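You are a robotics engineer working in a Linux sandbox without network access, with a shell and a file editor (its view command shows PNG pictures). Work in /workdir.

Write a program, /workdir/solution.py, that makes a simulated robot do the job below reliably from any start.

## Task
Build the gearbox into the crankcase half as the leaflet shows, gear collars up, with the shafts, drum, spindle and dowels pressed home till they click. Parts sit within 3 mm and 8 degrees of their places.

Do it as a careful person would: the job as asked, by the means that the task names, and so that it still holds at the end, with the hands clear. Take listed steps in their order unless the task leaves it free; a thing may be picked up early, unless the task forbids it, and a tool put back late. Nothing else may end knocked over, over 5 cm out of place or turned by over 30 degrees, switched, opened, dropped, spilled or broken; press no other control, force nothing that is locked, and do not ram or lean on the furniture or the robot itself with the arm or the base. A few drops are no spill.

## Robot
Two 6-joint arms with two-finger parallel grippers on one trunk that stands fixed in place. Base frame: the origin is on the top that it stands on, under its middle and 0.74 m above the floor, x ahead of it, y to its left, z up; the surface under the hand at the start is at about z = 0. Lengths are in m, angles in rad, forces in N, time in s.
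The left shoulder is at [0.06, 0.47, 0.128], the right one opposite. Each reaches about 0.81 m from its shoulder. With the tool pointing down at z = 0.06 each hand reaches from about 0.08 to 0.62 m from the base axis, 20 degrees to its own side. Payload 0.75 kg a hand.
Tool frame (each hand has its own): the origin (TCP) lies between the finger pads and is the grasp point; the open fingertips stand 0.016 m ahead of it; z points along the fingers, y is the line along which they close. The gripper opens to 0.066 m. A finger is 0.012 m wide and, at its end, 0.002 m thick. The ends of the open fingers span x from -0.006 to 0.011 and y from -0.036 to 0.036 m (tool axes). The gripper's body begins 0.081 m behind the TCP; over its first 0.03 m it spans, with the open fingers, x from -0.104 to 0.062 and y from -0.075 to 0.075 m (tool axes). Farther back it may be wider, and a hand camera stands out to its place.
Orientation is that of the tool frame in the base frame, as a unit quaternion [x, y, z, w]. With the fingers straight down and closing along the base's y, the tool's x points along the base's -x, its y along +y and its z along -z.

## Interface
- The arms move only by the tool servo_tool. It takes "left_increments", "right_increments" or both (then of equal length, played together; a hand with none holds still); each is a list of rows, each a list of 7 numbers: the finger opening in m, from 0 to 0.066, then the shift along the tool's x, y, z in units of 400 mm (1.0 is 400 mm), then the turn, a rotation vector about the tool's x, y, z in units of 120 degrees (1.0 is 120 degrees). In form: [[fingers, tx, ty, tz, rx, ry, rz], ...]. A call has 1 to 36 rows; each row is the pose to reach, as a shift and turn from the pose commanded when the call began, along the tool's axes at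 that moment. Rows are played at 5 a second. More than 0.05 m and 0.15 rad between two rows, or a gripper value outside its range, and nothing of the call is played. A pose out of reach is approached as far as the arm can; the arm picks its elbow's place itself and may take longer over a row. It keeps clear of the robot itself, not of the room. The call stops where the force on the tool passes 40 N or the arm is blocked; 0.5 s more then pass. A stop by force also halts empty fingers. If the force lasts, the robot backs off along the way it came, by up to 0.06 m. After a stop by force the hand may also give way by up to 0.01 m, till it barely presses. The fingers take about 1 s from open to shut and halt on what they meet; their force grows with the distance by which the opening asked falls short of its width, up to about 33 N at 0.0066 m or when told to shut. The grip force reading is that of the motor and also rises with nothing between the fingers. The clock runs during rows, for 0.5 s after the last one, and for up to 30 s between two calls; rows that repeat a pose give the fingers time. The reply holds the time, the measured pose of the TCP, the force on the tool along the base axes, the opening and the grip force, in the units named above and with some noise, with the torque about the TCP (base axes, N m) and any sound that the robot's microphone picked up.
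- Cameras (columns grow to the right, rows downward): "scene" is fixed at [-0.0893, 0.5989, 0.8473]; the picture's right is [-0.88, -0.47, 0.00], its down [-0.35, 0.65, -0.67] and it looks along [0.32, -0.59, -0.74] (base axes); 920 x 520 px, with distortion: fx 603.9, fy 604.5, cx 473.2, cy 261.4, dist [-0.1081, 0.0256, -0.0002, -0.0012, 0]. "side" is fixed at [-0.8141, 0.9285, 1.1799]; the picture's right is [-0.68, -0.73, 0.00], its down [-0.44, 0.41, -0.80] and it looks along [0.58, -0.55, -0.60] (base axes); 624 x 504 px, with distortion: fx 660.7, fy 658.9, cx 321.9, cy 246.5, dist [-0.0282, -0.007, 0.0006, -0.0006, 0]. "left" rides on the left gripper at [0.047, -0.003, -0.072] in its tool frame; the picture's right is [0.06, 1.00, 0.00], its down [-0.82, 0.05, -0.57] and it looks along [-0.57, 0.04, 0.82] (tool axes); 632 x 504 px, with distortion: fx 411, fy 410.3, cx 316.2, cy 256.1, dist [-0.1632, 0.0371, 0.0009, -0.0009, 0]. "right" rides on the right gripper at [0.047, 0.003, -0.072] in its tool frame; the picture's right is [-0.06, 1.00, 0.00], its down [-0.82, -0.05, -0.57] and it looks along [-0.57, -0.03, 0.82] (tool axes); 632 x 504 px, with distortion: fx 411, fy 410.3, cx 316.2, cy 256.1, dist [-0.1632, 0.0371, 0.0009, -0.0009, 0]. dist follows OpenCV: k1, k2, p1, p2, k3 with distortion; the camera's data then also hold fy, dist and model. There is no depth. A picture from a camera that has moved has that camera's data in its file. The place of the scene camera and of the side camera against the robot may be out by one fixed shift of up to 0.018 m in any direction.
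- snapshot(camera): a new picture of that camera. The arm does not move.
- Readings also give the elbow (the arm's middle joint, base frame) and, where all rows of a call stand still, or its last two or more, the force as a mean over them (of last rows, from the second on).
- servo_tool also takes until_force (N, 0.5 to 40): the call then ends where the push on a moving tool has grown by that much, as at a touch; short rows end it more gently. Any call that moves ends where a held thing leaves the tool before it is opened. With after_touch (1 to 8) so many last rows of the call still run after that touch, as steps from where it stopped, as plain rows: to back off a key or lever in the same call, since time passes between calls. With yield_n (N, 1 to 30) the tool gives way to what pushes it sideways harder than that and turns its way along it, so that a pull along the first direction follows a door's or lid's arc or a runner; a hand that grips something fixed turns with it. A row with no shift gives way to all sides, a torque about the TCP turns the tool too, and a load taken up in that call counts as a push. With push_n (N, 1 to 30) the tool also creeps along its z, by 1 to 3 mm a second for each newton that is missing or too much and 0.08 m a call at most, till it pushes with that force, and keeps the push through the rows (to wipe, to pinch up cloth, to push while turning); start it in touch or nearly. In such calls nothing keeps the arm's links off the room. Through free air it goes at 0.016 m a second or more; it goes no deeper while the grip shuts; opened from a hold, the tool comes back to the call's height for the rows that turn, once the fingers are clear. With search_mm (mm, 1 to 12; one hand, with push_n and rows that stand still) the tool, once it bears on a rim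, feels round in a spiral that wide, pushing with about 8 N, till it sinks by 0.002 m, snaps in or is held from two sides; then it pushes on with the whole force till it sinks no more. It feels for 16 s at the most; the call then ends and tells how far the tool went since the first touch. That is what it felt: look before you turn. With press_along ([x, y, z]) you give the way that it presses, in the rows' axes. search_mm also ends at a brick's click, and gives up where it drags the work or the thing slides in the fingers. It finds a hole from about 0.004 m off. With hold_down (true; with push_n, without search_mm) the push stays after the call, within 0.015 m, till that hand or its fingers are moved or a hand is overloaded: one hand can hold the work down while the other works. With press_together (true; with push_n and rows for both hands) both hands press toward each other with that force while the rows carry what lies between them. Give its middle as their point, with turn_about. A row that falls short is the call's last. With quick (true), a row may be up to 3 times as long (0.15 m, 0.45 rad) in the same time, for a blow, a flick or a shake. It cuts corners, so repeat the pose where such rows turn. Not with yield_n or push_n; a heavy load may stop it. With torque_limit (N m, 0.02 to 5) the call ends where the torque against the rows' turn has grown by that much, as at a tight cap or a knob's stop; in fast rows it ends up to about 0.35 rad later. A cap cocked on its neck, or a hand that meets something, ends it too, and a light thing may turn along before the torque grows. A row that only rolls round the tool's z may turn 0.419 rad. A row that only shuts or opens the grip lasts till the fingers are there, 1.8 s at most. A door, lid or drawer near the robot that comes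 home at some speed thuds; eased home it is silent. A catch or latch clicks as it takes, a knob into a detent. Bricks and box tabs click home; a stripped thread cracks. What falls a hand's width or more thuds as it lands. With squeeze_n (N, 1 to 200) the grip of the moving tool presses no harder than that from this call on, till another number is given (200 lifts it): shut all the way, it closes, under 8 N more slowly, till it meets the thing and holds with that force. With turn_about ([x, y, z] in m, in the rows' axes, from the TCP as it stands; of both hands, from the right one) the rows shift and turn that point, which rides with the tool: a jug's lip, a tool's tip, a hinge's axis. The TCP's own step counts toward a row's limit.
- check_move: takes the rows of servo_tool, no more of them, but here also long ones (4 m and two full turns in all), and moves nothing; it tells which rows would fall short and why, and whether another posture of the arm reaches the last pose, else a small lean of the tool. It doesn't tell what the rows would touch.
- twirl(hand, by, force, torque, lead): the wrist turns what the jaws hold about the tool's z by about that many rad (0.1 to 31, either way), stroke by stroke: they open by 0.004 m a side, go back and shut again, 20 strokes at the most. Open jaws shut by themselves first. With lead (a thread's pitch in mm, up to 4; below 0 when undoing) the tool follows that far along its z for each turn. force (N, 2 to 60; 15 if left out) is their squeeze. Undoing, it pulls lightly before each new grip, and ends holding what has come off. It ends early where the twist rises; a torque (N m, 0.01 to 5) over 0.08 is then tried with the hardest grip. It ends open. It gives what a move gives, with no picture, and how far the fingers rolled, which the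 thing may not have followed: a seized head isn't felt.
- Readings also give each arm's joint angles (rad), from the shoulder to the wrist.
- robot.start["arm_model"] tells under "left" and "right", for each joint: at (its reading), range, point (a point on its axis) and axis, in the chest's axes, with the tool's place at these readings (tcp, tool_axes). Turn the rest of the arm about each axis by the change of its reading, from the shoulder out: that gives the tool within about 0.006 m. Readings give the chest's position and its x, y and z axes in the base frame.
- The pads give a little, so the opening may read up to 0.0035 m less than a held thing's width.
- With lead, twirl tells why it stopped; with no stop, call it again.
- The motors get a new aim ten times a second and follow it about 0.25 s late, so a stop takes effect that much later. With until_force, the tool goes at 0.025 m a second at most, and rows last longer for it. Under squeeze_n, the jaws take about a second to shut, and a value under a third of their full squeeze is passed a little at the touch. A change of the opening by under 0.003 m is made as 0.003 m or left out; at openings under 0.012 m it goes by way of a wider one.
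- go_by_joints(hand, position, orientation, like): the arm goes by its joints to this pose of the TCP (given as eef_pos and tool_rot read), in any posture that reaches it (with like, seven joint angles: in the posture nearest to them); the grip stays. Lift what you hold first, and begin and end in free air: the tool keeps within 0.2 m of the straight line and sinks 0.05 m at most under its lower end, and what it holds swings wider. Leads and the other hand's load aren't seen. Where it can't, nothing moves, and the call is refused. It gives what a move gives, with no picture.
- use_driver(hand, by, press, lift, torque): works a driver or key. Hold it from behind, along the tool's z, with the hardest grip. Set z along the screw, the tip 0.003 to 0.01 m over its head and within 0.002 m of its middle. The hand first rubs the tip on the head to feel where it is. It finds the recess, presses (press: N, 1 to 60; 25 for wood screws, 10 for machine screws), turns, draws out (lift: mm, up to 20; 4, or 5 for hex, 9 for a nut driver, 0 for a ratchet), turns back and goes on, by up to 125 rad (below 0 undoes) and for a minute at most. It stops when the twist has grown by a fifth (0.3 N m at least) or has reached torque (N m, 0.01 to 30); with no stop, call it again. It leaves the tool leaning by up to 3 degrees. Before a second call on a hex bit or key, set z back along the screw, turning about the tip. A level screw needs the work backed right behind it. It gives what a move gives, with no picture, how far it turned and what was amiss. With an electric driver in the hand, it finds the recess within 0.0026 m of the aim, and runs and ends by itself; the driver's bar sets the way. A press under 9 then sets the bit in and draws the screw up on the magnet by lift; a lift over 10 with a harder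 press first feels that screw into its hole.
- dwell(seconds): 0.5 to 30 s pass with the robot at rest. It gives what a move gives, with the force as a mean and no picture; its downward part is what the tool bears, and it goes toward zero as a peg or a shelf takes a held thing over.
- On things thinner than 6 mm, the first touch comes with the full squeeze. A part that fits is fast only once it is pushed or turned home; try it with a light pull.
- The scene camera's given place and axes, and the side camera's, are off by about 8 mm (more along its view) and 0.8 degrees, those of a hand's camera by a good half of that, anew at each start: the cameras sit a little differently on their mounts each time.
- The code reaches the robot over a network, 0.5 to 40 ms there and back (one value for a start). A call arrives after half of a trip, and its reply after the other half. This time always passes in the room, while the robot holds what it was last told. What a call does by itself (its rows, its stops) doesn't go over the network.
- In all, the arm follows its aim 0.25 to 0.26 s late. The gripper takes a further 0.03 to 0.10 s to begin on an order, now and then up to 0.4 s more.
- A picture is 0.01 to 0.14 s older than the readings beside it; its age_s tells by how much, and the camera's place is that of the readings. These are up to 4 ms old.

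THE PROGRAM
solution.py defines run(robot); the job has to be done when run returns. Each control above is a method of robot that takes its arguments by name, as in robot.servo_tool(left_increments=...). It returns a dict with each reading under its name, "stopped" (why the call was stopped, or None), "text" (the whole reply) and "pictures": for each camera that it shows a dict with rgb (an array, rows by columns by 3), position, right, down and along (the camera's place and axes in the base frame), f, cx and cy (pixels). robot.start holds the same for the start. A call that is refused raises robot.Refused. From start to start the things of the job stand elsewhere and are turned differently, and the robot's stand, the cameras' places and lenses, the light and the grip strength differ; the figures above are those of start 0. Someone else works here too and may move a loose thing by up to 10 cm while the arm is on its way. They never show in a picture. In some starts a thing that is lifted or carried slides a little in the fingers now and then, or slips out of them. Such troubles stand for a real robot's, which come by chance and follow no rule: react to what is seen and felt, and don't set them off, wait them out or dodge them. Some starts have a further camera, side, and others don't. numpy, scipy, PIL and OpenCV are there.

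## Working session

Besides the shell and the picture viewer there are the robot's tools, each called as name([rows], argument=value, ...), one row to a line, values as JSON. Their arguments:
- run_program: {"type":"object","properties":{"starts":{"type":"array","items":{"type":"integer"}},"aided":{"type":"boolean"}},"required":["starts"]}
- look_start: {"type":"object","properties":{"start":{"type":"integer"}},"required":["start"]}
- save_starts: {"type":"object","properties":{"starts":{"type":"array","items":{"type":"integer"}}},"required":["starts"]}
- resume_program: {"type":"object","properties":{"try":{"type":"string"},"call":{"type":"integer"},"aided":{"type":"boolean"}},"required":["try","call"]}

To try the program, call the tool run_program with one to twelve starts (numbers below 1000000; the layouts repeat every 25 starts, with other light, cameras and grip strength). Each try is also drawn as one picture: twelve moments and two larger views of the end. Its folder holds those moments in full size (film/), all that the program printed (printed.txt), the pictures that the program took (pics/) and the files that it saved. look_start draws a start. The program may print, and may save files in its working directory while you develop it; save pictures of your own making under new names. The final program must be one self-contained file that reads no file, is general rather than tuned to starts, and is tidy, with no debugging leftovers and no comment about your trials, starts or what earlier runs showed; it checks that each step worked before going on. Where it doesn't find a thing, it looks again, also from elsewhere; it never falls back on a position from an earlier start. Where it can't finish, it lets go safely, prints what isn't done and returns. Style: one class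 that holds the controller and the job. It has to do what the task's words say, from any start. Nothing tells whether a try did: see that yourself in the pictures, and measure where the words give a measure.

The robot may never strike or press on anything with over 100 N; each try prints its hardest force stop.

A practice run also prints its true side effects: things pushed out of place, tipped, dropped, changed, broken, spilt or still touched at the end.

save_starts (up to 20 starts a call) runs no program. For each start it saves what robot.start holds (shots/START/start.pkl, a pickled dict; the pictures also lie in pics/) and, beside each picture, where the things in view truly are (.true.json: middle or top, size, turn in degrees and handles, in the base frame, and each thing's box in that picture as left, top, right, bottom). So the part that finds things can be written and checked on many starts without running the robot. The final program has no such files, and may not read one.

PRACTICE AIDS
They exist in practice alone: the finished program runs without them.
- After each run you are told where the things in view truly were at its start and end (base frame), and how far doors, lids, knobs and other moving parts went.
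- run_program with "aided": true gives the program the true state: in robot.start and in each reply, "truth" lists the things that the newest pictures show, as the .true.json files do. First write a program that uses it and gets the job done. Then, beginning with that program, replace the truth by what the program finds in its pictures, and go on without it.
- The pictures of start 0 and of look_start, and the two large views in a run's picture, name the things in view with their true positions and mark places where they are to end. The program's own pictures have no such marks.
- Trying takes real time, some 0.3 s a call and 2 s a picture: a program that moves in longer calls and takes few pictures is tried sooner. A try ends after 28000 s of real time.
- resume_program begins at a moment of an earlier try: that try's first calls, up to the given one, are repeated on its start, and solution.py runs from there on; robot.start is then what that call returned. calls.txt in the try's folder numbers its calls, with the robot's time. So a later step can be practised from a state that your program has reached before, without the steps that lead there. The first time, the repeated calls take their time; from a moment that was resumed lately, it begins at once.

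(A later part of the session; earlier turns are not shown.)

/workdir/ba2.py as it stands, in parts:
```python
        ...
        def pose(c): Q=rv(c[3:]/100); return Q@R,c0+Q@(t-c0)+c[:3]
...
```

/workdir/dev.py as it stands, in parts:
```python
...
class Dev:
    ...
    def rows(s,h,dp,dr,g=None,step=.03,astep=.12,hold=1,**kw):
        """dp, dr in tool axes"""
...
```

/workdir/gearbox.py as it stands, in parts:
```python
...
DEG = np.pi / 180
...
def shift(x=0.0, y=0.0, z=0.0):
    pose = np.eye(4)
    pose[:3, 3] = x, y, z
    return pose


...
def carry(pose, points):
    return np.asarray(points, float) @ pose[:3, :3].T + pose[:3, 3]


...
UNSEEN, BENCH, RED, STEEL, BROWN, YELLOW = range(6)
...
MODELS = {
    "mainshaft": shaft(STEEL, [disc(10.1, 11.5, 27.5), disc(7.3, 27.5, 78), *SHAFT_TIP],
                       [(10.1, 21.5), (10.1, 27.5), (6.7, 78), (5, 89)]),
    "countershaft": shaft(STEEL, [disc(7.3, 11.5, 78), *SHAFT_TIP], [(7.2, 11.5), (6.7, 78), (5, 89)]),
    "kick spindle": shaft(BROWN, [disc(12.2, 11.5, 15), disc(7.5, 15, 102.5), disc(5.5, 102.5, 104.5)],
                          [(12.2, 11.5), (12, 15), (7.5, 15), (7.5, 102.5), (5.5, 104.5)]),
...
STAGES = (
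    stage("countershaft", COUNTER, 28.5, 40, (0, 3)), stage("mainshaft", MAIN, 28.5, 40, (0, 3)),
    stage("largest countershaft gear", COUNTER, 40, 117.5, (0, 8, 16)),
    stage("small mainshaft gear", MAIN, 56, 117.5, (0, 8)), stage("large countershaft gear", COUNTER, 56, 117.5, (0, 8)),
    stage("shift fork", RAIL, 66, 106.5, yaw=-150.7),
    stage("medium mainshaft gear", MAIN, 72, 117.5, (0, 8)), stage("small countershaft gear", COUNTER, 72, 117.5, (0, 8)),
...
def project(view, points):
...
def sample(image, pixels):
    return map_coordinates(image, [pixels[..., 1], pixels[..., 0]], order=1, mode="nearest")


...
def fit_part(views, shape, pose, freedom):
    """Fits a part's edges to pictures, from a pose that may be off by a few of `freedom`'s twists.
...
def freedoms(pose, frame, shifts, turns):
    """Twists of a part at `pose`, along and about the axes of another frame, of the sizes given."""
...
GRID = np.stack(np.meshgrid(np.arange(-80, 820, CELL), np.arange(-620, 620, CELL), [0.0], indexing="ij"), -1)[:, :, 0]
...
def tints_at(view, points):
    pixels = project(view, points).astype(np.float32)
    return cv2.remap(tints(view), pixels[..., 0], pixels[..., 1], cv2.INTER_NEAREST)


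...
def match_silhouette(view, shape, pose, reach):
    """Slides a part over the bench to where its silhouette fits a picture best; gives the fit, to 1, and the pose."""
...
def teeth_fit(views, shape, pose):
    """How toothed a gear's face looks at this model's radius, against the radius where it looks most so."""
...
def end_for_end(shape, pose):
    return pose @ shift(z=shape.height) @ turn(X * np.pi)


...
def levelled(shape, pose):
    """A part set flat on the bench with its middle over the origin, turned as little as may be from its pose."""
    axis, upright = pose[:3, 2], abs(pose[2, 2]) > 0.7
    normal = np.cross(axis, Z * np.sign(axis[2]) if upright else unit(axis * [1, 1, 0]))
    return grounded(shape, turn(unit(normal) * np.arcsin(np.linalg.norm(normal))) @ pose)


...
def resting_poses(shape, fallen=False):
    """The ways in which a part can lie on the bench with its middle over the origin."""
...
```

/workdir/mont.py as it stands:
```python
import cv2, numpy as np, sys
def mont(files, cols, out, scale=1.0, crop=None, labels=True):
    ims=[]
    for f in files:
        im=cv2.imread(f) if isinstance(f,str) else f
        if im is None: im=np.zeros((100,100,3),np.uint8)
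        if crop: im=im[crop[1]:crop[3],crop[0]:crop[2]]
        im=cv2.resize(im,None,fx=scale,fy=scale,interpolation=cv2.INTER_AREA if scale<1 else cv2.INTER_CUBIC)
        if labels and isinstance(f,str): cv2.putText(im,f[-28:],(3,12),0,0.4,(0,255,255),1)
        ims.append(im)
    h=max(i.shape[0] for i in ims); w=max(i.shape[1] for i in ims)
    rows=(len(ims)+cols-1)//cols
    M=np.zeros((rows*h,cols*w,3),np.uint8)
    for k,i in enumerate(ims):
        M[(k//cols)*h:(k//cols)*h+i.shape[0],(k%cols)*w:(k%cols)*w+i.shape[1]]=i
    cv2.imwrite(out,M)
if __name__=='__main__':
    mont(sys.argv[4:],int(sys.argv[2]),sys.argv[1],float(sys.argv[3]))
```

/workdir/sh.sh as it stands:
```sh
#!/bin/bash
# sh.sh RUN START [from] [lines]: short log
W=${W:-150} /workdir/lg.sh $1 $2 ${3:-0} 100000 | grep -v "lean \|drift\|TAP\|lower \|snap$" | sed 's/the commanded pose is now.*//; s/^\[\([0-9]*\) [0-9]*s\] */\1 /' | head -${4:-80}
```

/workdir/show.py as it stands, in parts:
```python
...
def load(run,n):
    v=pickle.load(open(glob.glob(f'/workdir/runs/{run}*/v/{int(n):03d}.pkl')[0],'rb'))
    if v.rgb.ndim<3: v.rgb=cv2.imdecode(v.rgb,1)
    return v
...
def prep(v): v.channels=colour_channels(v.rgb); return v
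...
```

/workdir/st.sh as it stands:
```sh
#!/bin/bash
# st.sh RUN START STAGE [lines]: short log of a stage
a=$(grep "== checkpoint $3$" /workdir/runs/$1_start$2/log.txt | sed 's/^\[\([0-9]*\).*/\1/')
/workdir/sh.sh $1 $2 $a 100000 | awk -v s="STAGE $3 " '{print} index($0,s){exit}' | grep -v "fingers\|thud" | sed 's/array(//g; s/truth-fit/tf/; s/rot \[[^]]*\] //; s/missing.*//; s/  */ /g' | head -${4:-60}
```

View /workdir/tmp/m.png

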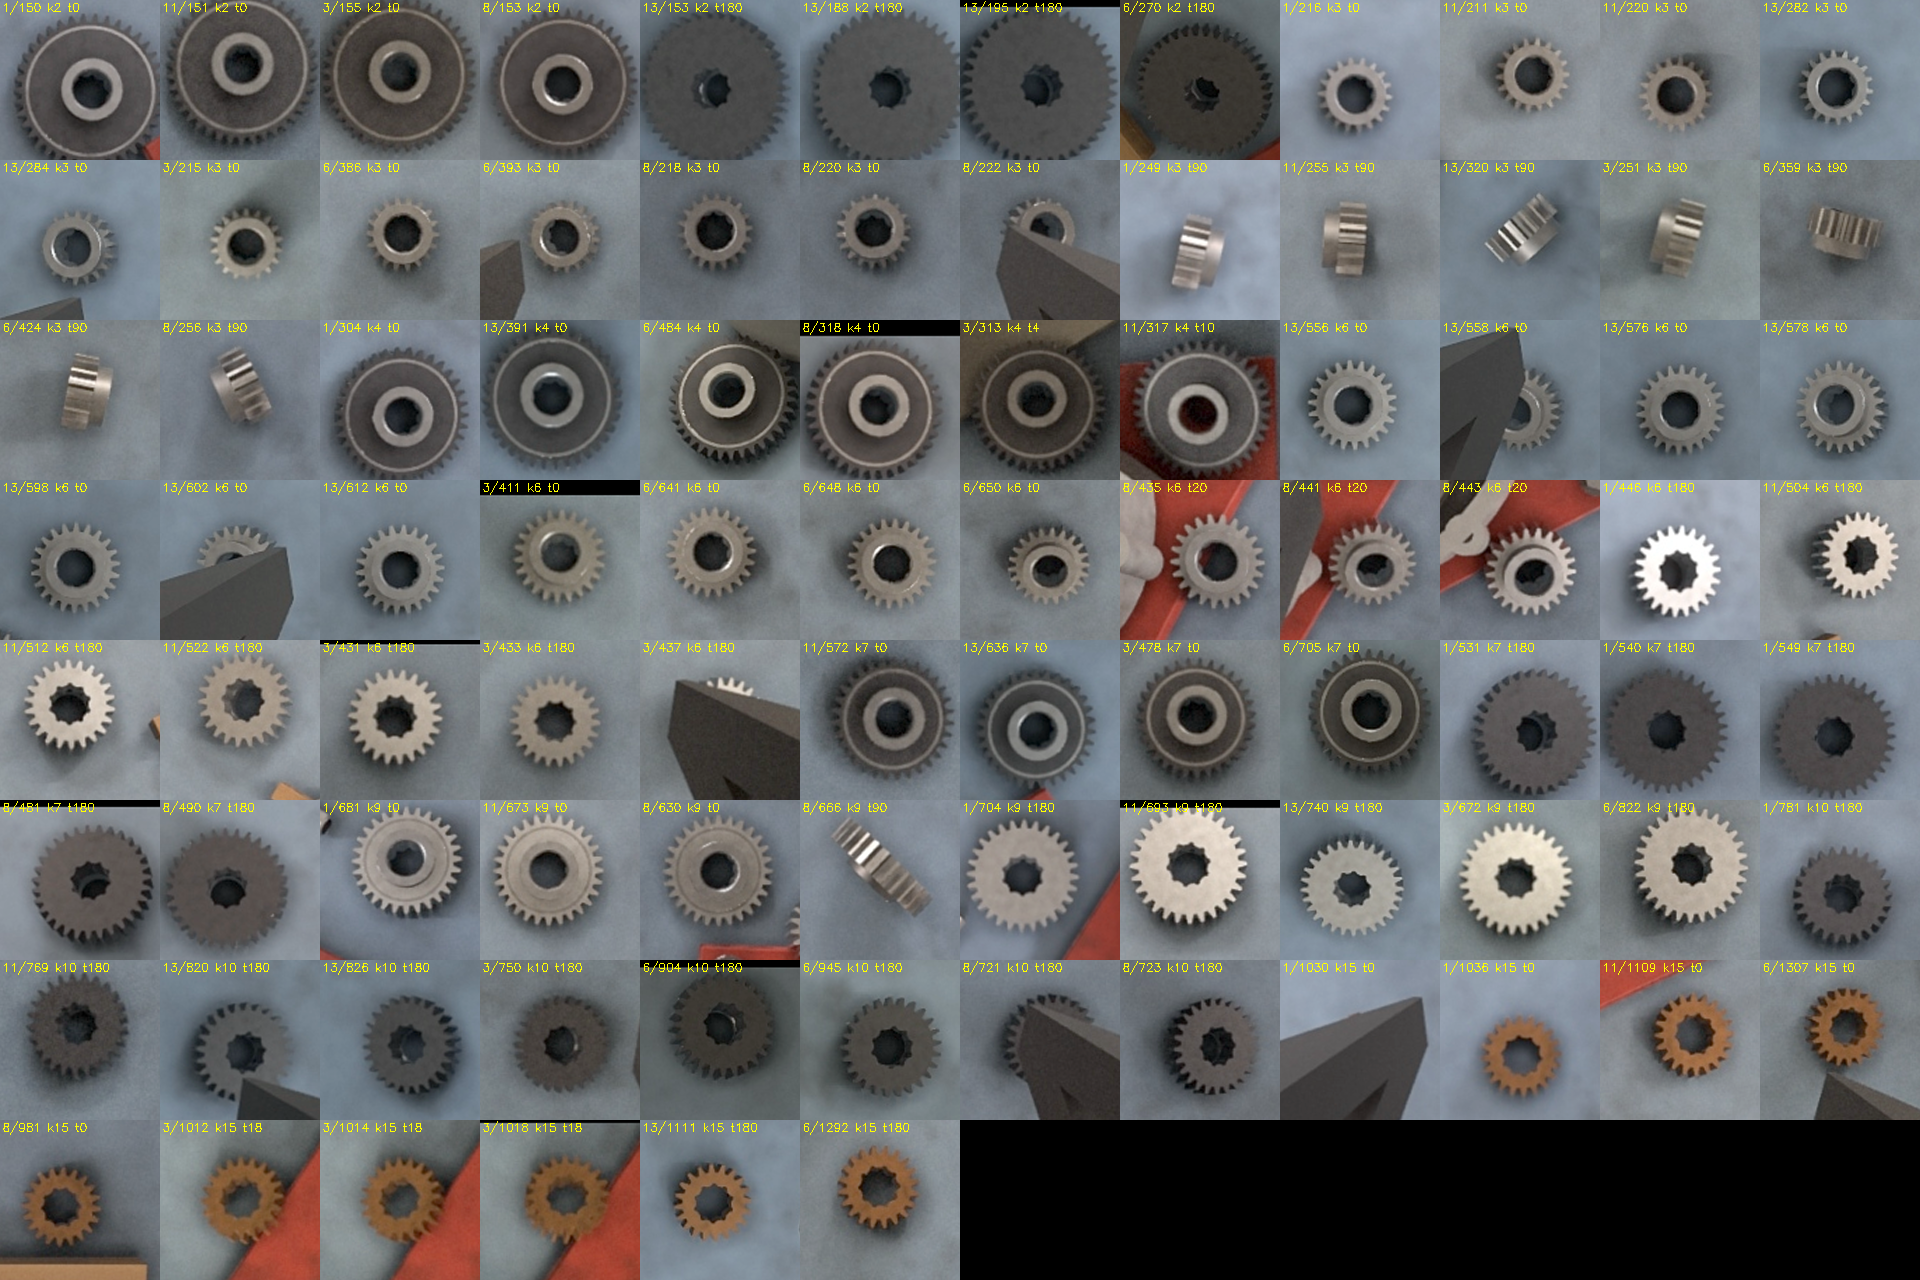

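```bash
cd /workdir; cat > tmp/t40.py <<'EOF'
from tmp.off import *
from show import load,prep,mont,bright
d=pickle.load(open('tmp/fallen.pkl','rb')); g=np.zeros(GRID.shape[:2]); rows=[]
def star(v,m,pose):
    a=np.arange(0,360,3)*DEG; top=carry(pose,[0,0,m.height*(pose[2,2]>0)]); out=[]
    for r in (6.2,6.6,7,7.4,7.8):
        l=sample(v.channels['light'],project(v,top+r*np.c_[np.cos(a),np.sin(a),0*a])); out.append(abs(l@np.exp(10j*a))/60)
    return np.array(out)
for run,n,k,c,t in d:
    m=MODELS[STAGES[k].name]
    if m.kind!='gear' or m.colour!=STEEL: continue
    v=prep(load(run,n)); fl=shift(c[0],c[1],0); res=[]
    if np.mean(tints_at(v,c+GRID[:16,:16]-GRID[8,8])==UNSEEN)>0.05: continue
    ps=resting_poses(m,True)
    ms=[match_silhouette(v,m,fl@p,20) for p in ps]; up=ms[0][1]; side=max(ms[1:],key=lambda x:x[0])[1]
    for p in (up,end_for_end(m,up),side,end_for_end(m,side)):
        for reach in (10,4): fit,p=match_silhouette(v,m,shift(*carry(p,m.middle)*[1,1,0])@levelled(m,p),reach)
        p,f=fit_part([v],m,p,freedoms(p,shift(*carry(p,m.middle)),(1.5,1.5,0),(0,0,5)))
        res.append((f,match_silhouette(v,m,p,1)[0],teeth_fit([v],m,p),p))
    rows.append((k,t,'%s/%d k%d t%d '%(run[9:],n,k,t)+' | '.join('%.2f %.2f %.2f'%r[:3] for r in res[:2])+' | '+' | '.join('%.2f %.2f'%r[:2] for r in res[2:])+' star '+' '.join('%.2f'%x for x in star(v,m,res[1][3]))))
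for r in sorted(rows): print(r[2])
EOF
python -m tmp.t40
```

```text
1/150 k2 t0 0.72 0.81 1.00 | 0.36 0.78 0.94 | 0.19 0.39 | 0.15 0.25 star 0.06 0.06 0.06 0.06 0.04
11/151 k2 t0 0.68 0.90 1.00 | 0.38 0.83 0.89 | 0.24 0.30 | 0.23 0.26 star 0.04 0.04 0.04 0.02 0.01
3/155 k2 t0 0.73 0.86 1.00 | 0.43 0.80 0.84 | 0.17 0.30 | 0.19 0.24 star 0.03 0.03 0.04 0.02 0.01
8/153 k2 t0 0.72 0.89 0.99 | 0.34 0.79 0.91 | 0.19 0.30 | 0.18 0.23 star 0.04 0.05 0.04 0.01 0.01
13/153 k2 t180 0.24 0.66 0.80 | 0.52 0.82 0.99 | 0.14 0.36 | 0.11 0.34 star 0.01 0.02 0.05 0.12 0.17
13/188 k2 t180 0.17 0.68 0.87 | 0.49 0.87 1.00 | 0.12 0.38 | 0.10 0.31 star 0.00 0.03 0.08 0.15 0.19
13/195 k2 t180 0.22 0.70 0.89 | 0.47 0.81 1.00 | 0.12 0.35 | 0.11 0.31 star 0.03 0.03 0.09 0.17 0.23
6/270 k2 t180 0.21 0.52 0.75 | 0.48 0.57 1.00 | 0.17 0.35 | 0.17 0.36 star 0.03 0.02 0.07 0.15 0.18
1/216 k3 t0 0.45 0.48 0.92 | 0.47 0.70 0.99 | 0.23 0.43 | 0.22 0.40 star 0.10 0.11 0.08 0.04 0.01
11/211 k3 t0 0.50 0.58 0.97 | 0.47 0.71 1.00 | 0.24 0.43 | 0.25 0.40 star 0.09 0.08 0.05 0.01 0.00
11/220 k3 t0 0.48 0.52 0.98 | 0.49 0.73 1.00 | 0.26 0.46 | 0.29 0.46 star 0.02 0.04 0.05 0.04 0.02
13/282 k3 t0 0.49 0.40 0.92 | 0.48 0.61 0.99 | 0.22 0.40 | 0.22 0.36 star 0.09 0.11 0.09 0.04 0.01
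13/284 k3 t0 0.55 0.66 0.80 | 0.45 0.72 0.97 | 0.25 0.53 | 0.31 0.56 star 0.02 0.02 0.02 0.01 0.01
3/215 k3 t0 0.52 0.57 0.89 | 0.43 0.76 0.97 | 0.23 0.62 | 0.26 0.52 star 0.03 0.03 0.02 0.01 0.00
6/386 k3 t0 0.51 0.59 0.97 | 0.45 0.72 1.00 | 0.25 0.53 | 0.23 0.46 star 0.05 0.10 0.10 0.08 0.05
6/393 k3 t0 0.62 0.63 0.86 | 0.51 0.68 1.00 | 0.24 0.52 | 0.27 0.52 star 0.04 0.03 0.01 0.01 0.00
8/218 k3 t0 0.50 0.52 0.91 | 0.40 0.74 0.97 | 0.26 0.61 | 0.24 0.57 star 0.06 0.08 0.08 0.08 0.07
8/220 k3 t0 0.52 0.63 0.81 | 0.40 0.68 0.99 | 0.26 0.49 | 0.24 0.49 star 0.07 0.07 0.05 0.04 0.03
1/249 k3 t90 0.26 0.48 0.75 | 0.28 0.44 0.98 | 0.58 0.82 | 0.42 0.75 star 0.05 0.05 0.05 0.05 0.05
11/255 k3 t90 0.29 0.44 0.81 | 0.31 0.43 0.86 | 0.43 0.75 | 0.58 0.77 star 0.06 0.08 0.07 0.05 0.04
13/320 k3 t90 0.28 0.44 0.66 | 0.31 0.48 0.63 | 0.42 0.72 | 0.62 0.78 star 0.01 0.02 0.02 0.02 0.06
3/251 k3 t90 0.25 0.42 0.82 | 0.27 0.48 0.91 | 0.45 0.76 | 0.63 0.81 star 0.01 0.01 0.01 0.03 0.06
6/359 k3 t90 0.31 0.46 1.00 | 0.35 0.47 0.84 | 0.41 0.71 | 0.54 0.80 star 0.01 0.04 0.05 0.05 0.03
6/424 k3 t90 0.25 0.41 0.80 | 0.26 0.47 0.79 | 0.60 0.79 | 0.42 0.74 star 0.01 0.01 0.01 0.02 0.02
8/256 k3 t90 0.33 0.47 0.71 | 0.32 0.51 0.69 | 0.37 0.76 | 0.55 0.81 star 0.03 0.02 0.05 0.07 0.06
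1/304 k4 t0 0.74 0.86 1.00 | 0.45 0.78 0.86 | 0.16 0.42 | 0.13 0.30 star 0.02 0.03 0.03 0.02 0.01
13/391 k4 t0 0.69 0.88 0.98 | 0.52 0.80 0.99 | 0.19 0.42 | 0.18 0.31 star 0.03 0.05 0.04 0.02 0.01
6/484 k4 t0 0.69 0.64 0.99 | 0.34 0.61 0.92 | 0.26 0.36 | 0.29 0.33 star 0.03 0.02 0.01 0.02 0.03
8/318 k4 t0 0.71 0.84 1.00 | 0.32 0.77 0.91 | 0.18 0.39 | 0.11 0.31 star 0.02 0.02 0.02 0.01 0.01
3/313 k4 t4 0.54 0.43 0.93 | 0.40 0.45 1.00 | 0.21 0.35 | 0.22 0.39 star 0.02 0.01 0.01 0.00 0.00
11/317 k4 t10 0.48 0.35 0.59 | 0.40 0.38 0.96 | 0.31 0.30 | 0.27 0.28 star 0.05 0.04 0.03 0.02 0.04
13/556 k6 t0 0.46 0.37 0.99 | 0.49 0.63 0.98 | 0.23 0.32 | 0.15 0.20 star 0.04 0.11 0.14 0.11 0.05
13/576 k6 t0 0.44 0.49 0.99 | 0.47 0.70 0.97 | 0.24 0.50 | 0.16 0.32 star 0.03 0.09 0.13 0.11 0.04
13/578 k6 t0 0.51 0.63 0.98 | 0.40 0.73 1.00 | 0.26 0.40 | 0.30 0.44 star 0.02 0.02 0.01 0.00 0.01
13/598 k6 t0 0.45 0.47 1.00 | 0.52 0.68 0.98 | 0.24 0.39 | 0.13 0.31 star 0.02 0.07 0.11 0.09 0.05
13/612 k6 t0 0.43 0.41 0.99 | 0.45 0.67 0.98 | 0.21 0.51 | 0.25 0.49 star 0.08 0.12 0.10 0.06 0.01
3/411 k6 t0 0.45 0.52 0.99 | 0.41 0.67 1.00 | 0.24 0.49 | 0.21 0.28 star 0.03 0.03 0.02 0.01 0.01
6/641 k6 t0 0.46 0.45 1.00 | 0.45 0.59 0.98 | 0.24 0.47 | 0.21 0.46 star 0.07 0.08 0.05 0.02 0.01
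6/648 k6 t0 0.44 0.56 0.99 | 0.41 0.75 0.96 | 0.23 0.54 | 0.23 0.53 star 0.07 0.12 0.14 0.09 0.04
6/650 k6 t0 0.52 0.75 0.98 | 0.39 0.80 0.99 | 0.28 0.62 | 0.28 0.57 star 0.03 0.04 0.03 0.01 0.01
8/435 k6 t20 0.35 0.36 0.91 | 0.29 0.54 0.81 | 0.23 0.47 | 0.22 0.40 star 0.01 0.04 0.07 0.08 0.05
8/441 k6 t20 0.31 0.55 0.99 | 0.32 0.63 1.00 | 0.21 0.55 | 0.21 0.48 star 0.04 0.03 0.05 0.06 0.05
8/443 k6 t20 0.31 0.43 0.96 | 0.35 0.47 0.96 | 0.20 0.50 | 0.16 0.37 star 0.03 0.02 0.02 0.01 0.01
1/446 k6 t180 0.21 0.48 0.76 | 0.35 0.77 0.94 | 0.19 0.54 | 0.21 0.40 star 0.01 0.09 0.24 0.35 0.37
11/504 k6 t180 0.24 0.39 0.79 | 0.38 0.78 0.97 | 0.23 0.76 | 0.21 0.77 star 0.04 0.15 0.31 0.42 0.42
11/512 k6 t180 0.20 0.45 0.83 | 0.36 0.66 0.99 | 0.19 0.46 | 0.20 0.43 star 0.02 0.05 0.22 0.40 0.46
11/522 k6 t180 0.24 0.43 0.87 | 0.37 0.71 1.00 | 0.21 0.39 | 0.17 0.31 star 0.02 0.02 0.08 0.19 0.28
3/431 k6 t180 0.20 0.32 0.81 | 0.36 0.47 0.96 | 0.19 0.49 | 0.18 0.40 star 0.04 0.12 0.24 0.35 0.36
3/433 k6 t180 0.25 0.39 0.91 | 0.38 0.49 1.00 | 0.18 0.49 | 0.15 0.33 star 0.02 0.10 0.23 0.32 0.32
11/572 k7 t0 0.67 0.82 1.00 | 0.42 0.81 0.91 | 0.20 0.42 | 0.16 0.32 star 0.05 0.05 0.05 0.04 0.02
13/636 k7 t0 0.72 0.78 0.98 | 0.40 0.72 0.90 | 0.22 0.48 | 0.22 0.31 star 0.03 0.03 0.03 0.02 0.01
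3/478 k7 t0 0.71 0.86 1.00 | 0.38 0.80 0.92 | 0.18 0.44 | 0.16 0.30 star 0.08 0.07 0.07 0.06 0.03
6/705 k7 t0 0.75 0.86 1.00 | 0.48 0.79 0.91 | 0.22 0.46 | 0.16 0.27 star 0.02 0.02 0.03 0.02 0.01
1/531 k7 t180 0.23 0.68 0.87 | 0.44 0.77 1.00 | 0.18 0.44 | 0.11 0.29 star 0.05 0.05 0.13 0.24 0.29
1/540 k7 t180 0.22 0.84 0.95 | 0.46 0.81 0.95 | 0.15 0.46 | 0.15 0.29 star 0.02 0.07 0.15 0.21 0.22
1/549 k7 t180 0.22 0.64 0.91 | 0.47 0.80 0.95 | 0.24 0.38 | 0.16 0.29 star 0.02 0.05 0.13 0.19 0.19
8/481 k7 t180 0.22 0.67 0.91 | 0.46 0.78 1.00 | 0.15 0.38 | 0.18 0.32 star 0.07 0.10 0.18 0.27 0.30
8/490 k7 t180 0.22 0.80 0.84 | 0.54 0.83 0.98 | 0.18 0.42 | 0.14 0.30 star 0.03 0.02 0.07 0.15 0.19
1/681 k9 t0 0.55 0.71 1.00 | 0.48 0.79 0.94 | 0.19 0.43 | 0.20 0.36 star 0.03 0.02 0.02 0.02 0.02
11/673 k9 t0 0.59 0.63 0.98 | 0.53 0.75 0.91 | 0.16 0.45 | 0.17 0.31 star 0.03 0.06 0.08 0.06 0.03
8/630 k9 t0 0.50 0.55 0.99 | 0.52 0.73 0.96 | 0.17 0.46 | 0.16 0.29 star 0.02 0.03 0.03 0.03 0.02
8/666 k9 t90 0.18 0.23 0.86 | 0.17 0.23 0.81 | 0.53 0.64 | 0.67 0.87 star 0.05 0.05 0.05 0.05 0.05
1/704 k9 t180 0.15 0.48 0.99 | 0.42 0.64 1.00 | 0.16 0.44 | 0.13 0.38 star 0.02 0.05 0.15 0.25 0.28
11/693 k9 t180 0.15 0.45 0.97 | 0.44 0.61 1.00 | 0.17 0.43 | 0.18 0.34 star 0.02 0.03 0.15 0.32 0.40
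13/740 k9 t180 0.17 0.63 0.98 | 0.44 0.74 0.99 | 0.21 0.34 | 0.18 0.39 star 0.02 0.05 0.15 0.27 0.34
3/672 k9 t180 0.16 0.46 0.97 | 0.43 0.60 1.00 | 0.17 0.45 | 0.18 0.36 star 0.01 0.10 0.25 0.35 0.35
6/822 k9 t180 0.14 0.69 0.97 | 0.39 0.80 0.99 | 0.22 0.42 | 0.17 0.34 star 0.06 0.03 0.20 0.41 0.48
1/781 k10 t180 0.21 0.77 0.97 | 0.47 0.78 0.99 | 0.22 0.39 | 0.20 0.40 star 0.03 0.05 0.13 0.22 0.26
11/769 k10 t180 0.22 0.77 0.94 | 0.47 0.78 0.99 | 0.22 0.42 | 0.20 0.35 star 0.05 0.06 0.11 0.18 0.22
13/826 k10 t180 0.21 0.70 0.93 | 0.48 0.68 1.00 | 0.18 0.44 | 0.23 0.51 star 0.02 0.03 0.08 0.14 0.17
3/750 k10 t180 0.28 0.78 0.91 | 0.51 0.82 0.98 | 0.25 0.28 | 0.18 0.36 star 0.03 0.04 0.11 0.16 0.17
6/904 k10 t180 0.20 0.75 0.99 | 0.49 0.77 0.99 | 0.22 0.37 | 0.21 0.38 star 0.03 0.03 0.03 0.10 0.18
6/945 k10 t180 0.20 0.82 0.97 | 0.54 0.82 1.00 | 0.23 0.37 | 0.18 0.33 star 0.03 0.03 0.08 0.19 0.27
8/723 k10 t180 0.24 0.64 0.96 | 0.50 0.71 1.00 | 0.24 0.64 | 0.22 0.66 star 0.03 0.04 0.15 0.26 0.31
```

```bash
cd /workdir; ./st.sh 055 3 15 40 | tail -n +7| grep -v "look_down\|TRUTH"; ./st.sh 055 1 7 30 | tail -n +7 | grep -v "look_down"; ./st.sh 055 3 5 30 | tail -n +7| grep -v "look_down";  ./st.sh 055 3 8 24 | tail -n +7| grep -v "look_down"; ./st.sh 055 13 8 30 | tail -n +7| grep -v "look_down"; python -m tmp.t39 fork,washer
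```

```text
1009 SLIPPED kick pinion width 0.0 at [511.7 101. 151.7]
1010 FORGET kick pinion
1012 plan kick pinion [488.5 72.5 14.1] axis [ 1. -0. -0.] cost inf 1s
1012 FORGET kick pinion
1018 plan kick pinion [512.2 340.2 28.1] axis [ 1. -0. -0.1] cost 9.4 left (-1, -15) risk 0 to [200. 22.5 7.2] 12s
1020 rest moved [ 9. -1.2 0.5] tilt 84.4 found 0.28 tf [ -23.1 -266.1 -20.5] tilt 18 yaw 101 
1022 rest moved [-0.8 -0.5 -1.4] tilt 76.5 found 0.28 tf [ -22.2 -265.6 -19.8] tilt 18 yaw 101 
1030 FORGET kick pinion
1032 plan kick pinion [490.2 361.7 30.5] axis [-0. 1. -0.] cost 8.1 left (-90, 30) risk 0 to [200. 22.5 7.2] 16s
1034 rest moved [0. 0. 0.] tilt 90.0 found 0.14 tf [ 7.8 -288.7 -21.5] tilt 18 yaw 101 MISSING
1037 FORGET kick pinion
1043 plan kick pinion [404.9 428.1 14.5] axis [ 0. 1. -0.] cost inf 4s
1043 FORGET kick pinion
527 SLIPPED small countershaft gear width 0.0 at [ 222.3 -371.8 150.6]
528 FORGET small countershaft gear
531 TRUTH [([ 236., -299., 8.]), 180)]
531 plan small countershaft gear [ 243. -297.9 8. ] axis [-0. -0. -1.] cost 14.1 right (69, -35) risk 0 to [ 204. -226.9 23. ] 18s
533 rest moved [ 0.6 -0.8 0.9] tilt 180.0 found 0.29 tf [-7.6 -0.3 -0.9] tilt 180 yaw 168 
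535 rest moved [0. 0. 0.] tilt 180.0 found 0.24 tf [-7.6 -0.3 -0.9] tilt 180 yaw 168 MISSING
538 FORGET small countershaft gear
540 TRUTH [([ 236., -299., 8.]), 180)]
540 plan small countershaft gear [ 243.3 -298.5 8. ] axis [-0. -0. -1.] cost 14.1 right (40, -35) risk 0 to [ 204. -226.9 23. ] 31s
542 rest moved [ 0. -0. 0.9] tilt 180.0 found 0.30 tf [-7.3 -0.5 -0.9] tilt 180 yaw 168 
544 rest moved [0. 0. 0.] tilt 180.0 found 0.24 tf [-7.3 -0.5 -0.9] tilt 180 yaw 168 MISSING
547 FORGET small countershaft gear
549 TRUTH [([ 236., -299., 8.]), 180)]
551 TRUTH [([ 236., -299., 8.]), 180)]
553 TRUTH [([ 236., -299., 8.]), 180)]
555 TRUTH [([ 236., -299., 8.]), 180)]
557 TRUTH [([ 236., -299., 8.]), 180)]
365 FORCED DROP (130, 50)
367 SLIPPED shift fork width 0.0 at [139.3 8.5 127.5]
368 FORGET shift fork
370 TRUTH [([234., 300., 8.]), 0), ([98., 20., 5.]), 164)]
372 TRUTH [([234., 300., 8.]), 0), ([98., 20., 5.]), 164)]
375 TRUTH [([234., 300., 8.]), 0), ([98., 20., 5.]), 164)]
375 plan shift fork [96. 18.4 4.5] axis [-0. -0.3 -1. ] cost inf 0s
375 FORGET shift fork
377 TRUTH [([234., 300., 8.]), 0), ([98., 20., 5.]), 164)]
377 plan shift fork [95.8 18.2 4.5] axis [-0. -0.3 -1. ] cost inf 0s
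377 FORGET shift fork
379 TRUTH [([234., 300., 8.]), 0), ([98., 20., 5.]), 164)]
381 TRUTH [([234., 300., 8.]), 0), ([98., 20., 5.]), 164)]
384 TRUTH [([234., 300., 8.]), 0), ([98., 20., 5.]), 164)]
387 TRUTH [([234., 300., 8.]), 0), ([98., 20., 5.]), 164)]
528 SLIPPED shift fork width 0.0 at [248.9 313.1 152.5]
529 FORGET shift fork
531 TRUTH [([184., 308., 5.]), 164), ([98., 20., 5.]), 164)]
531 plan shift fork [183.3 305.7 4.5] axis [ 0.1 0.3 -1. ] cost 42.5 left (-112, 45) risk 0 to [207.9 33.6 42.6] 45s
532 <servo_tool> None | left hand out of reach, approached as far as the arm can: row 26 (row 26: the arm would meet the robot's body; short
533 rest moved [ 0.7 -3.1 0.8] tilt 163.3 found 0.52 tf [-0.1 5.5 -0.3] tilt 164 yaw -111 
534 <servo_tool> None | left hand out of reach, approached as far as the arm can: row 5 (row 5: the arm would meet the robot's body; short b
535 rest moved [ 0.3 0.6 -0.5] tilt 163.3 found 0.49 tf [-0.6 5. 0.2] tilt 164 yaw -111 
537 <servo_tool> None | left hand out of reach, approached as far as the arm can: row 1 (row 1: the arm would meet the robot's body; short b
539 plan shift fork [184.6 303. 4.8] axis [ 0.1 0.3 -1. ] cost 41.5 left (69, -25) risk 0 to [202.7 35.5 42.6] 1s
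542 rest moved [-0.3 2.5 -0.5] tilt 163.3 found 0.66 tf [-0.1 2.4 0.7] tilt 164 yaw -111 
544 rest moved [ 0. 0.4 -0.1] tilt 163.3 found 0.65 tf [-0.1 2.1 0.9] tilt 164 yaw -111 
548 <servo_tool> None | left hand out of reach, approached as far as the arm can: row 1 (row 1: the arm would meet the robot's body; short b
550 plan shift fork [184.1 305.9 4.1] axis [ 0.1 0.3 -1. ] cost 54.6 left (-111, 45) risk 0 to [207.9 33.6 42.6] 33s
552 rest moved [-0.1 -3.5 -0. ] tilt 163.3 found 0.53 tf [-0. 5.6 0.9] tilt 164 yaw -111 
553 <servo_tool> None | left hand out of reach, approached as far as the arm can: row 5 (row 5: the arm would meet the robot's body; short b
554 rest moved [0.1 0.3 0.4] tilt 163.3 found 0.48 tf [-0.2 5.3 0.4] tilt 164 yaw -111 
691 SLIPPED shift fork width 0.0 at [312.8 235. 151.8]
692 FORGET shift fork
694 TRUTH [([285., 273., 5.]), 164), ([ 394., -130., 74.]), 0)]
694 plan shift fork [288.1 273.4 4.5] axis [-0.1 0.3 -1. ] cost inf 0s
694 FORGET shift fork
696 TRUTH [([285., 273., 5.]), 164), ([ 394., -130., 74.]), 0)]
696 plan shift fork [287.6 273.3 4.5] axis [-0.1 0.3 -1. ] cost inf 0s
696 FORGET shift fork
698 TRUTH [([285., 273., 5.]), 164), ([ 394., -130., 74.]), 0)]
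700 TRUTH [([285., 273., 5.]), 164), ([ 394., -130., 74.]), 0)]
702 TRUTH [([285., 273., 5.]), 164), ([ 394., -130., 74.]), 0)]
704 TRUTH [([285., 273., 5.]), 164), ([ 394., -130., 74.]), 0)]
707 TRUTH [([285., 273., 5.]), 164), ([ 394., -130., 74.]), 0)]
709 TRUTH [([285., 273., 5.]), 164), ([ 394., -130., 74.]), 0)]
711 TRUTH [([285., 273., 5.]), 164), ([ 394., -130., 74.]), 0)]
137
47
```

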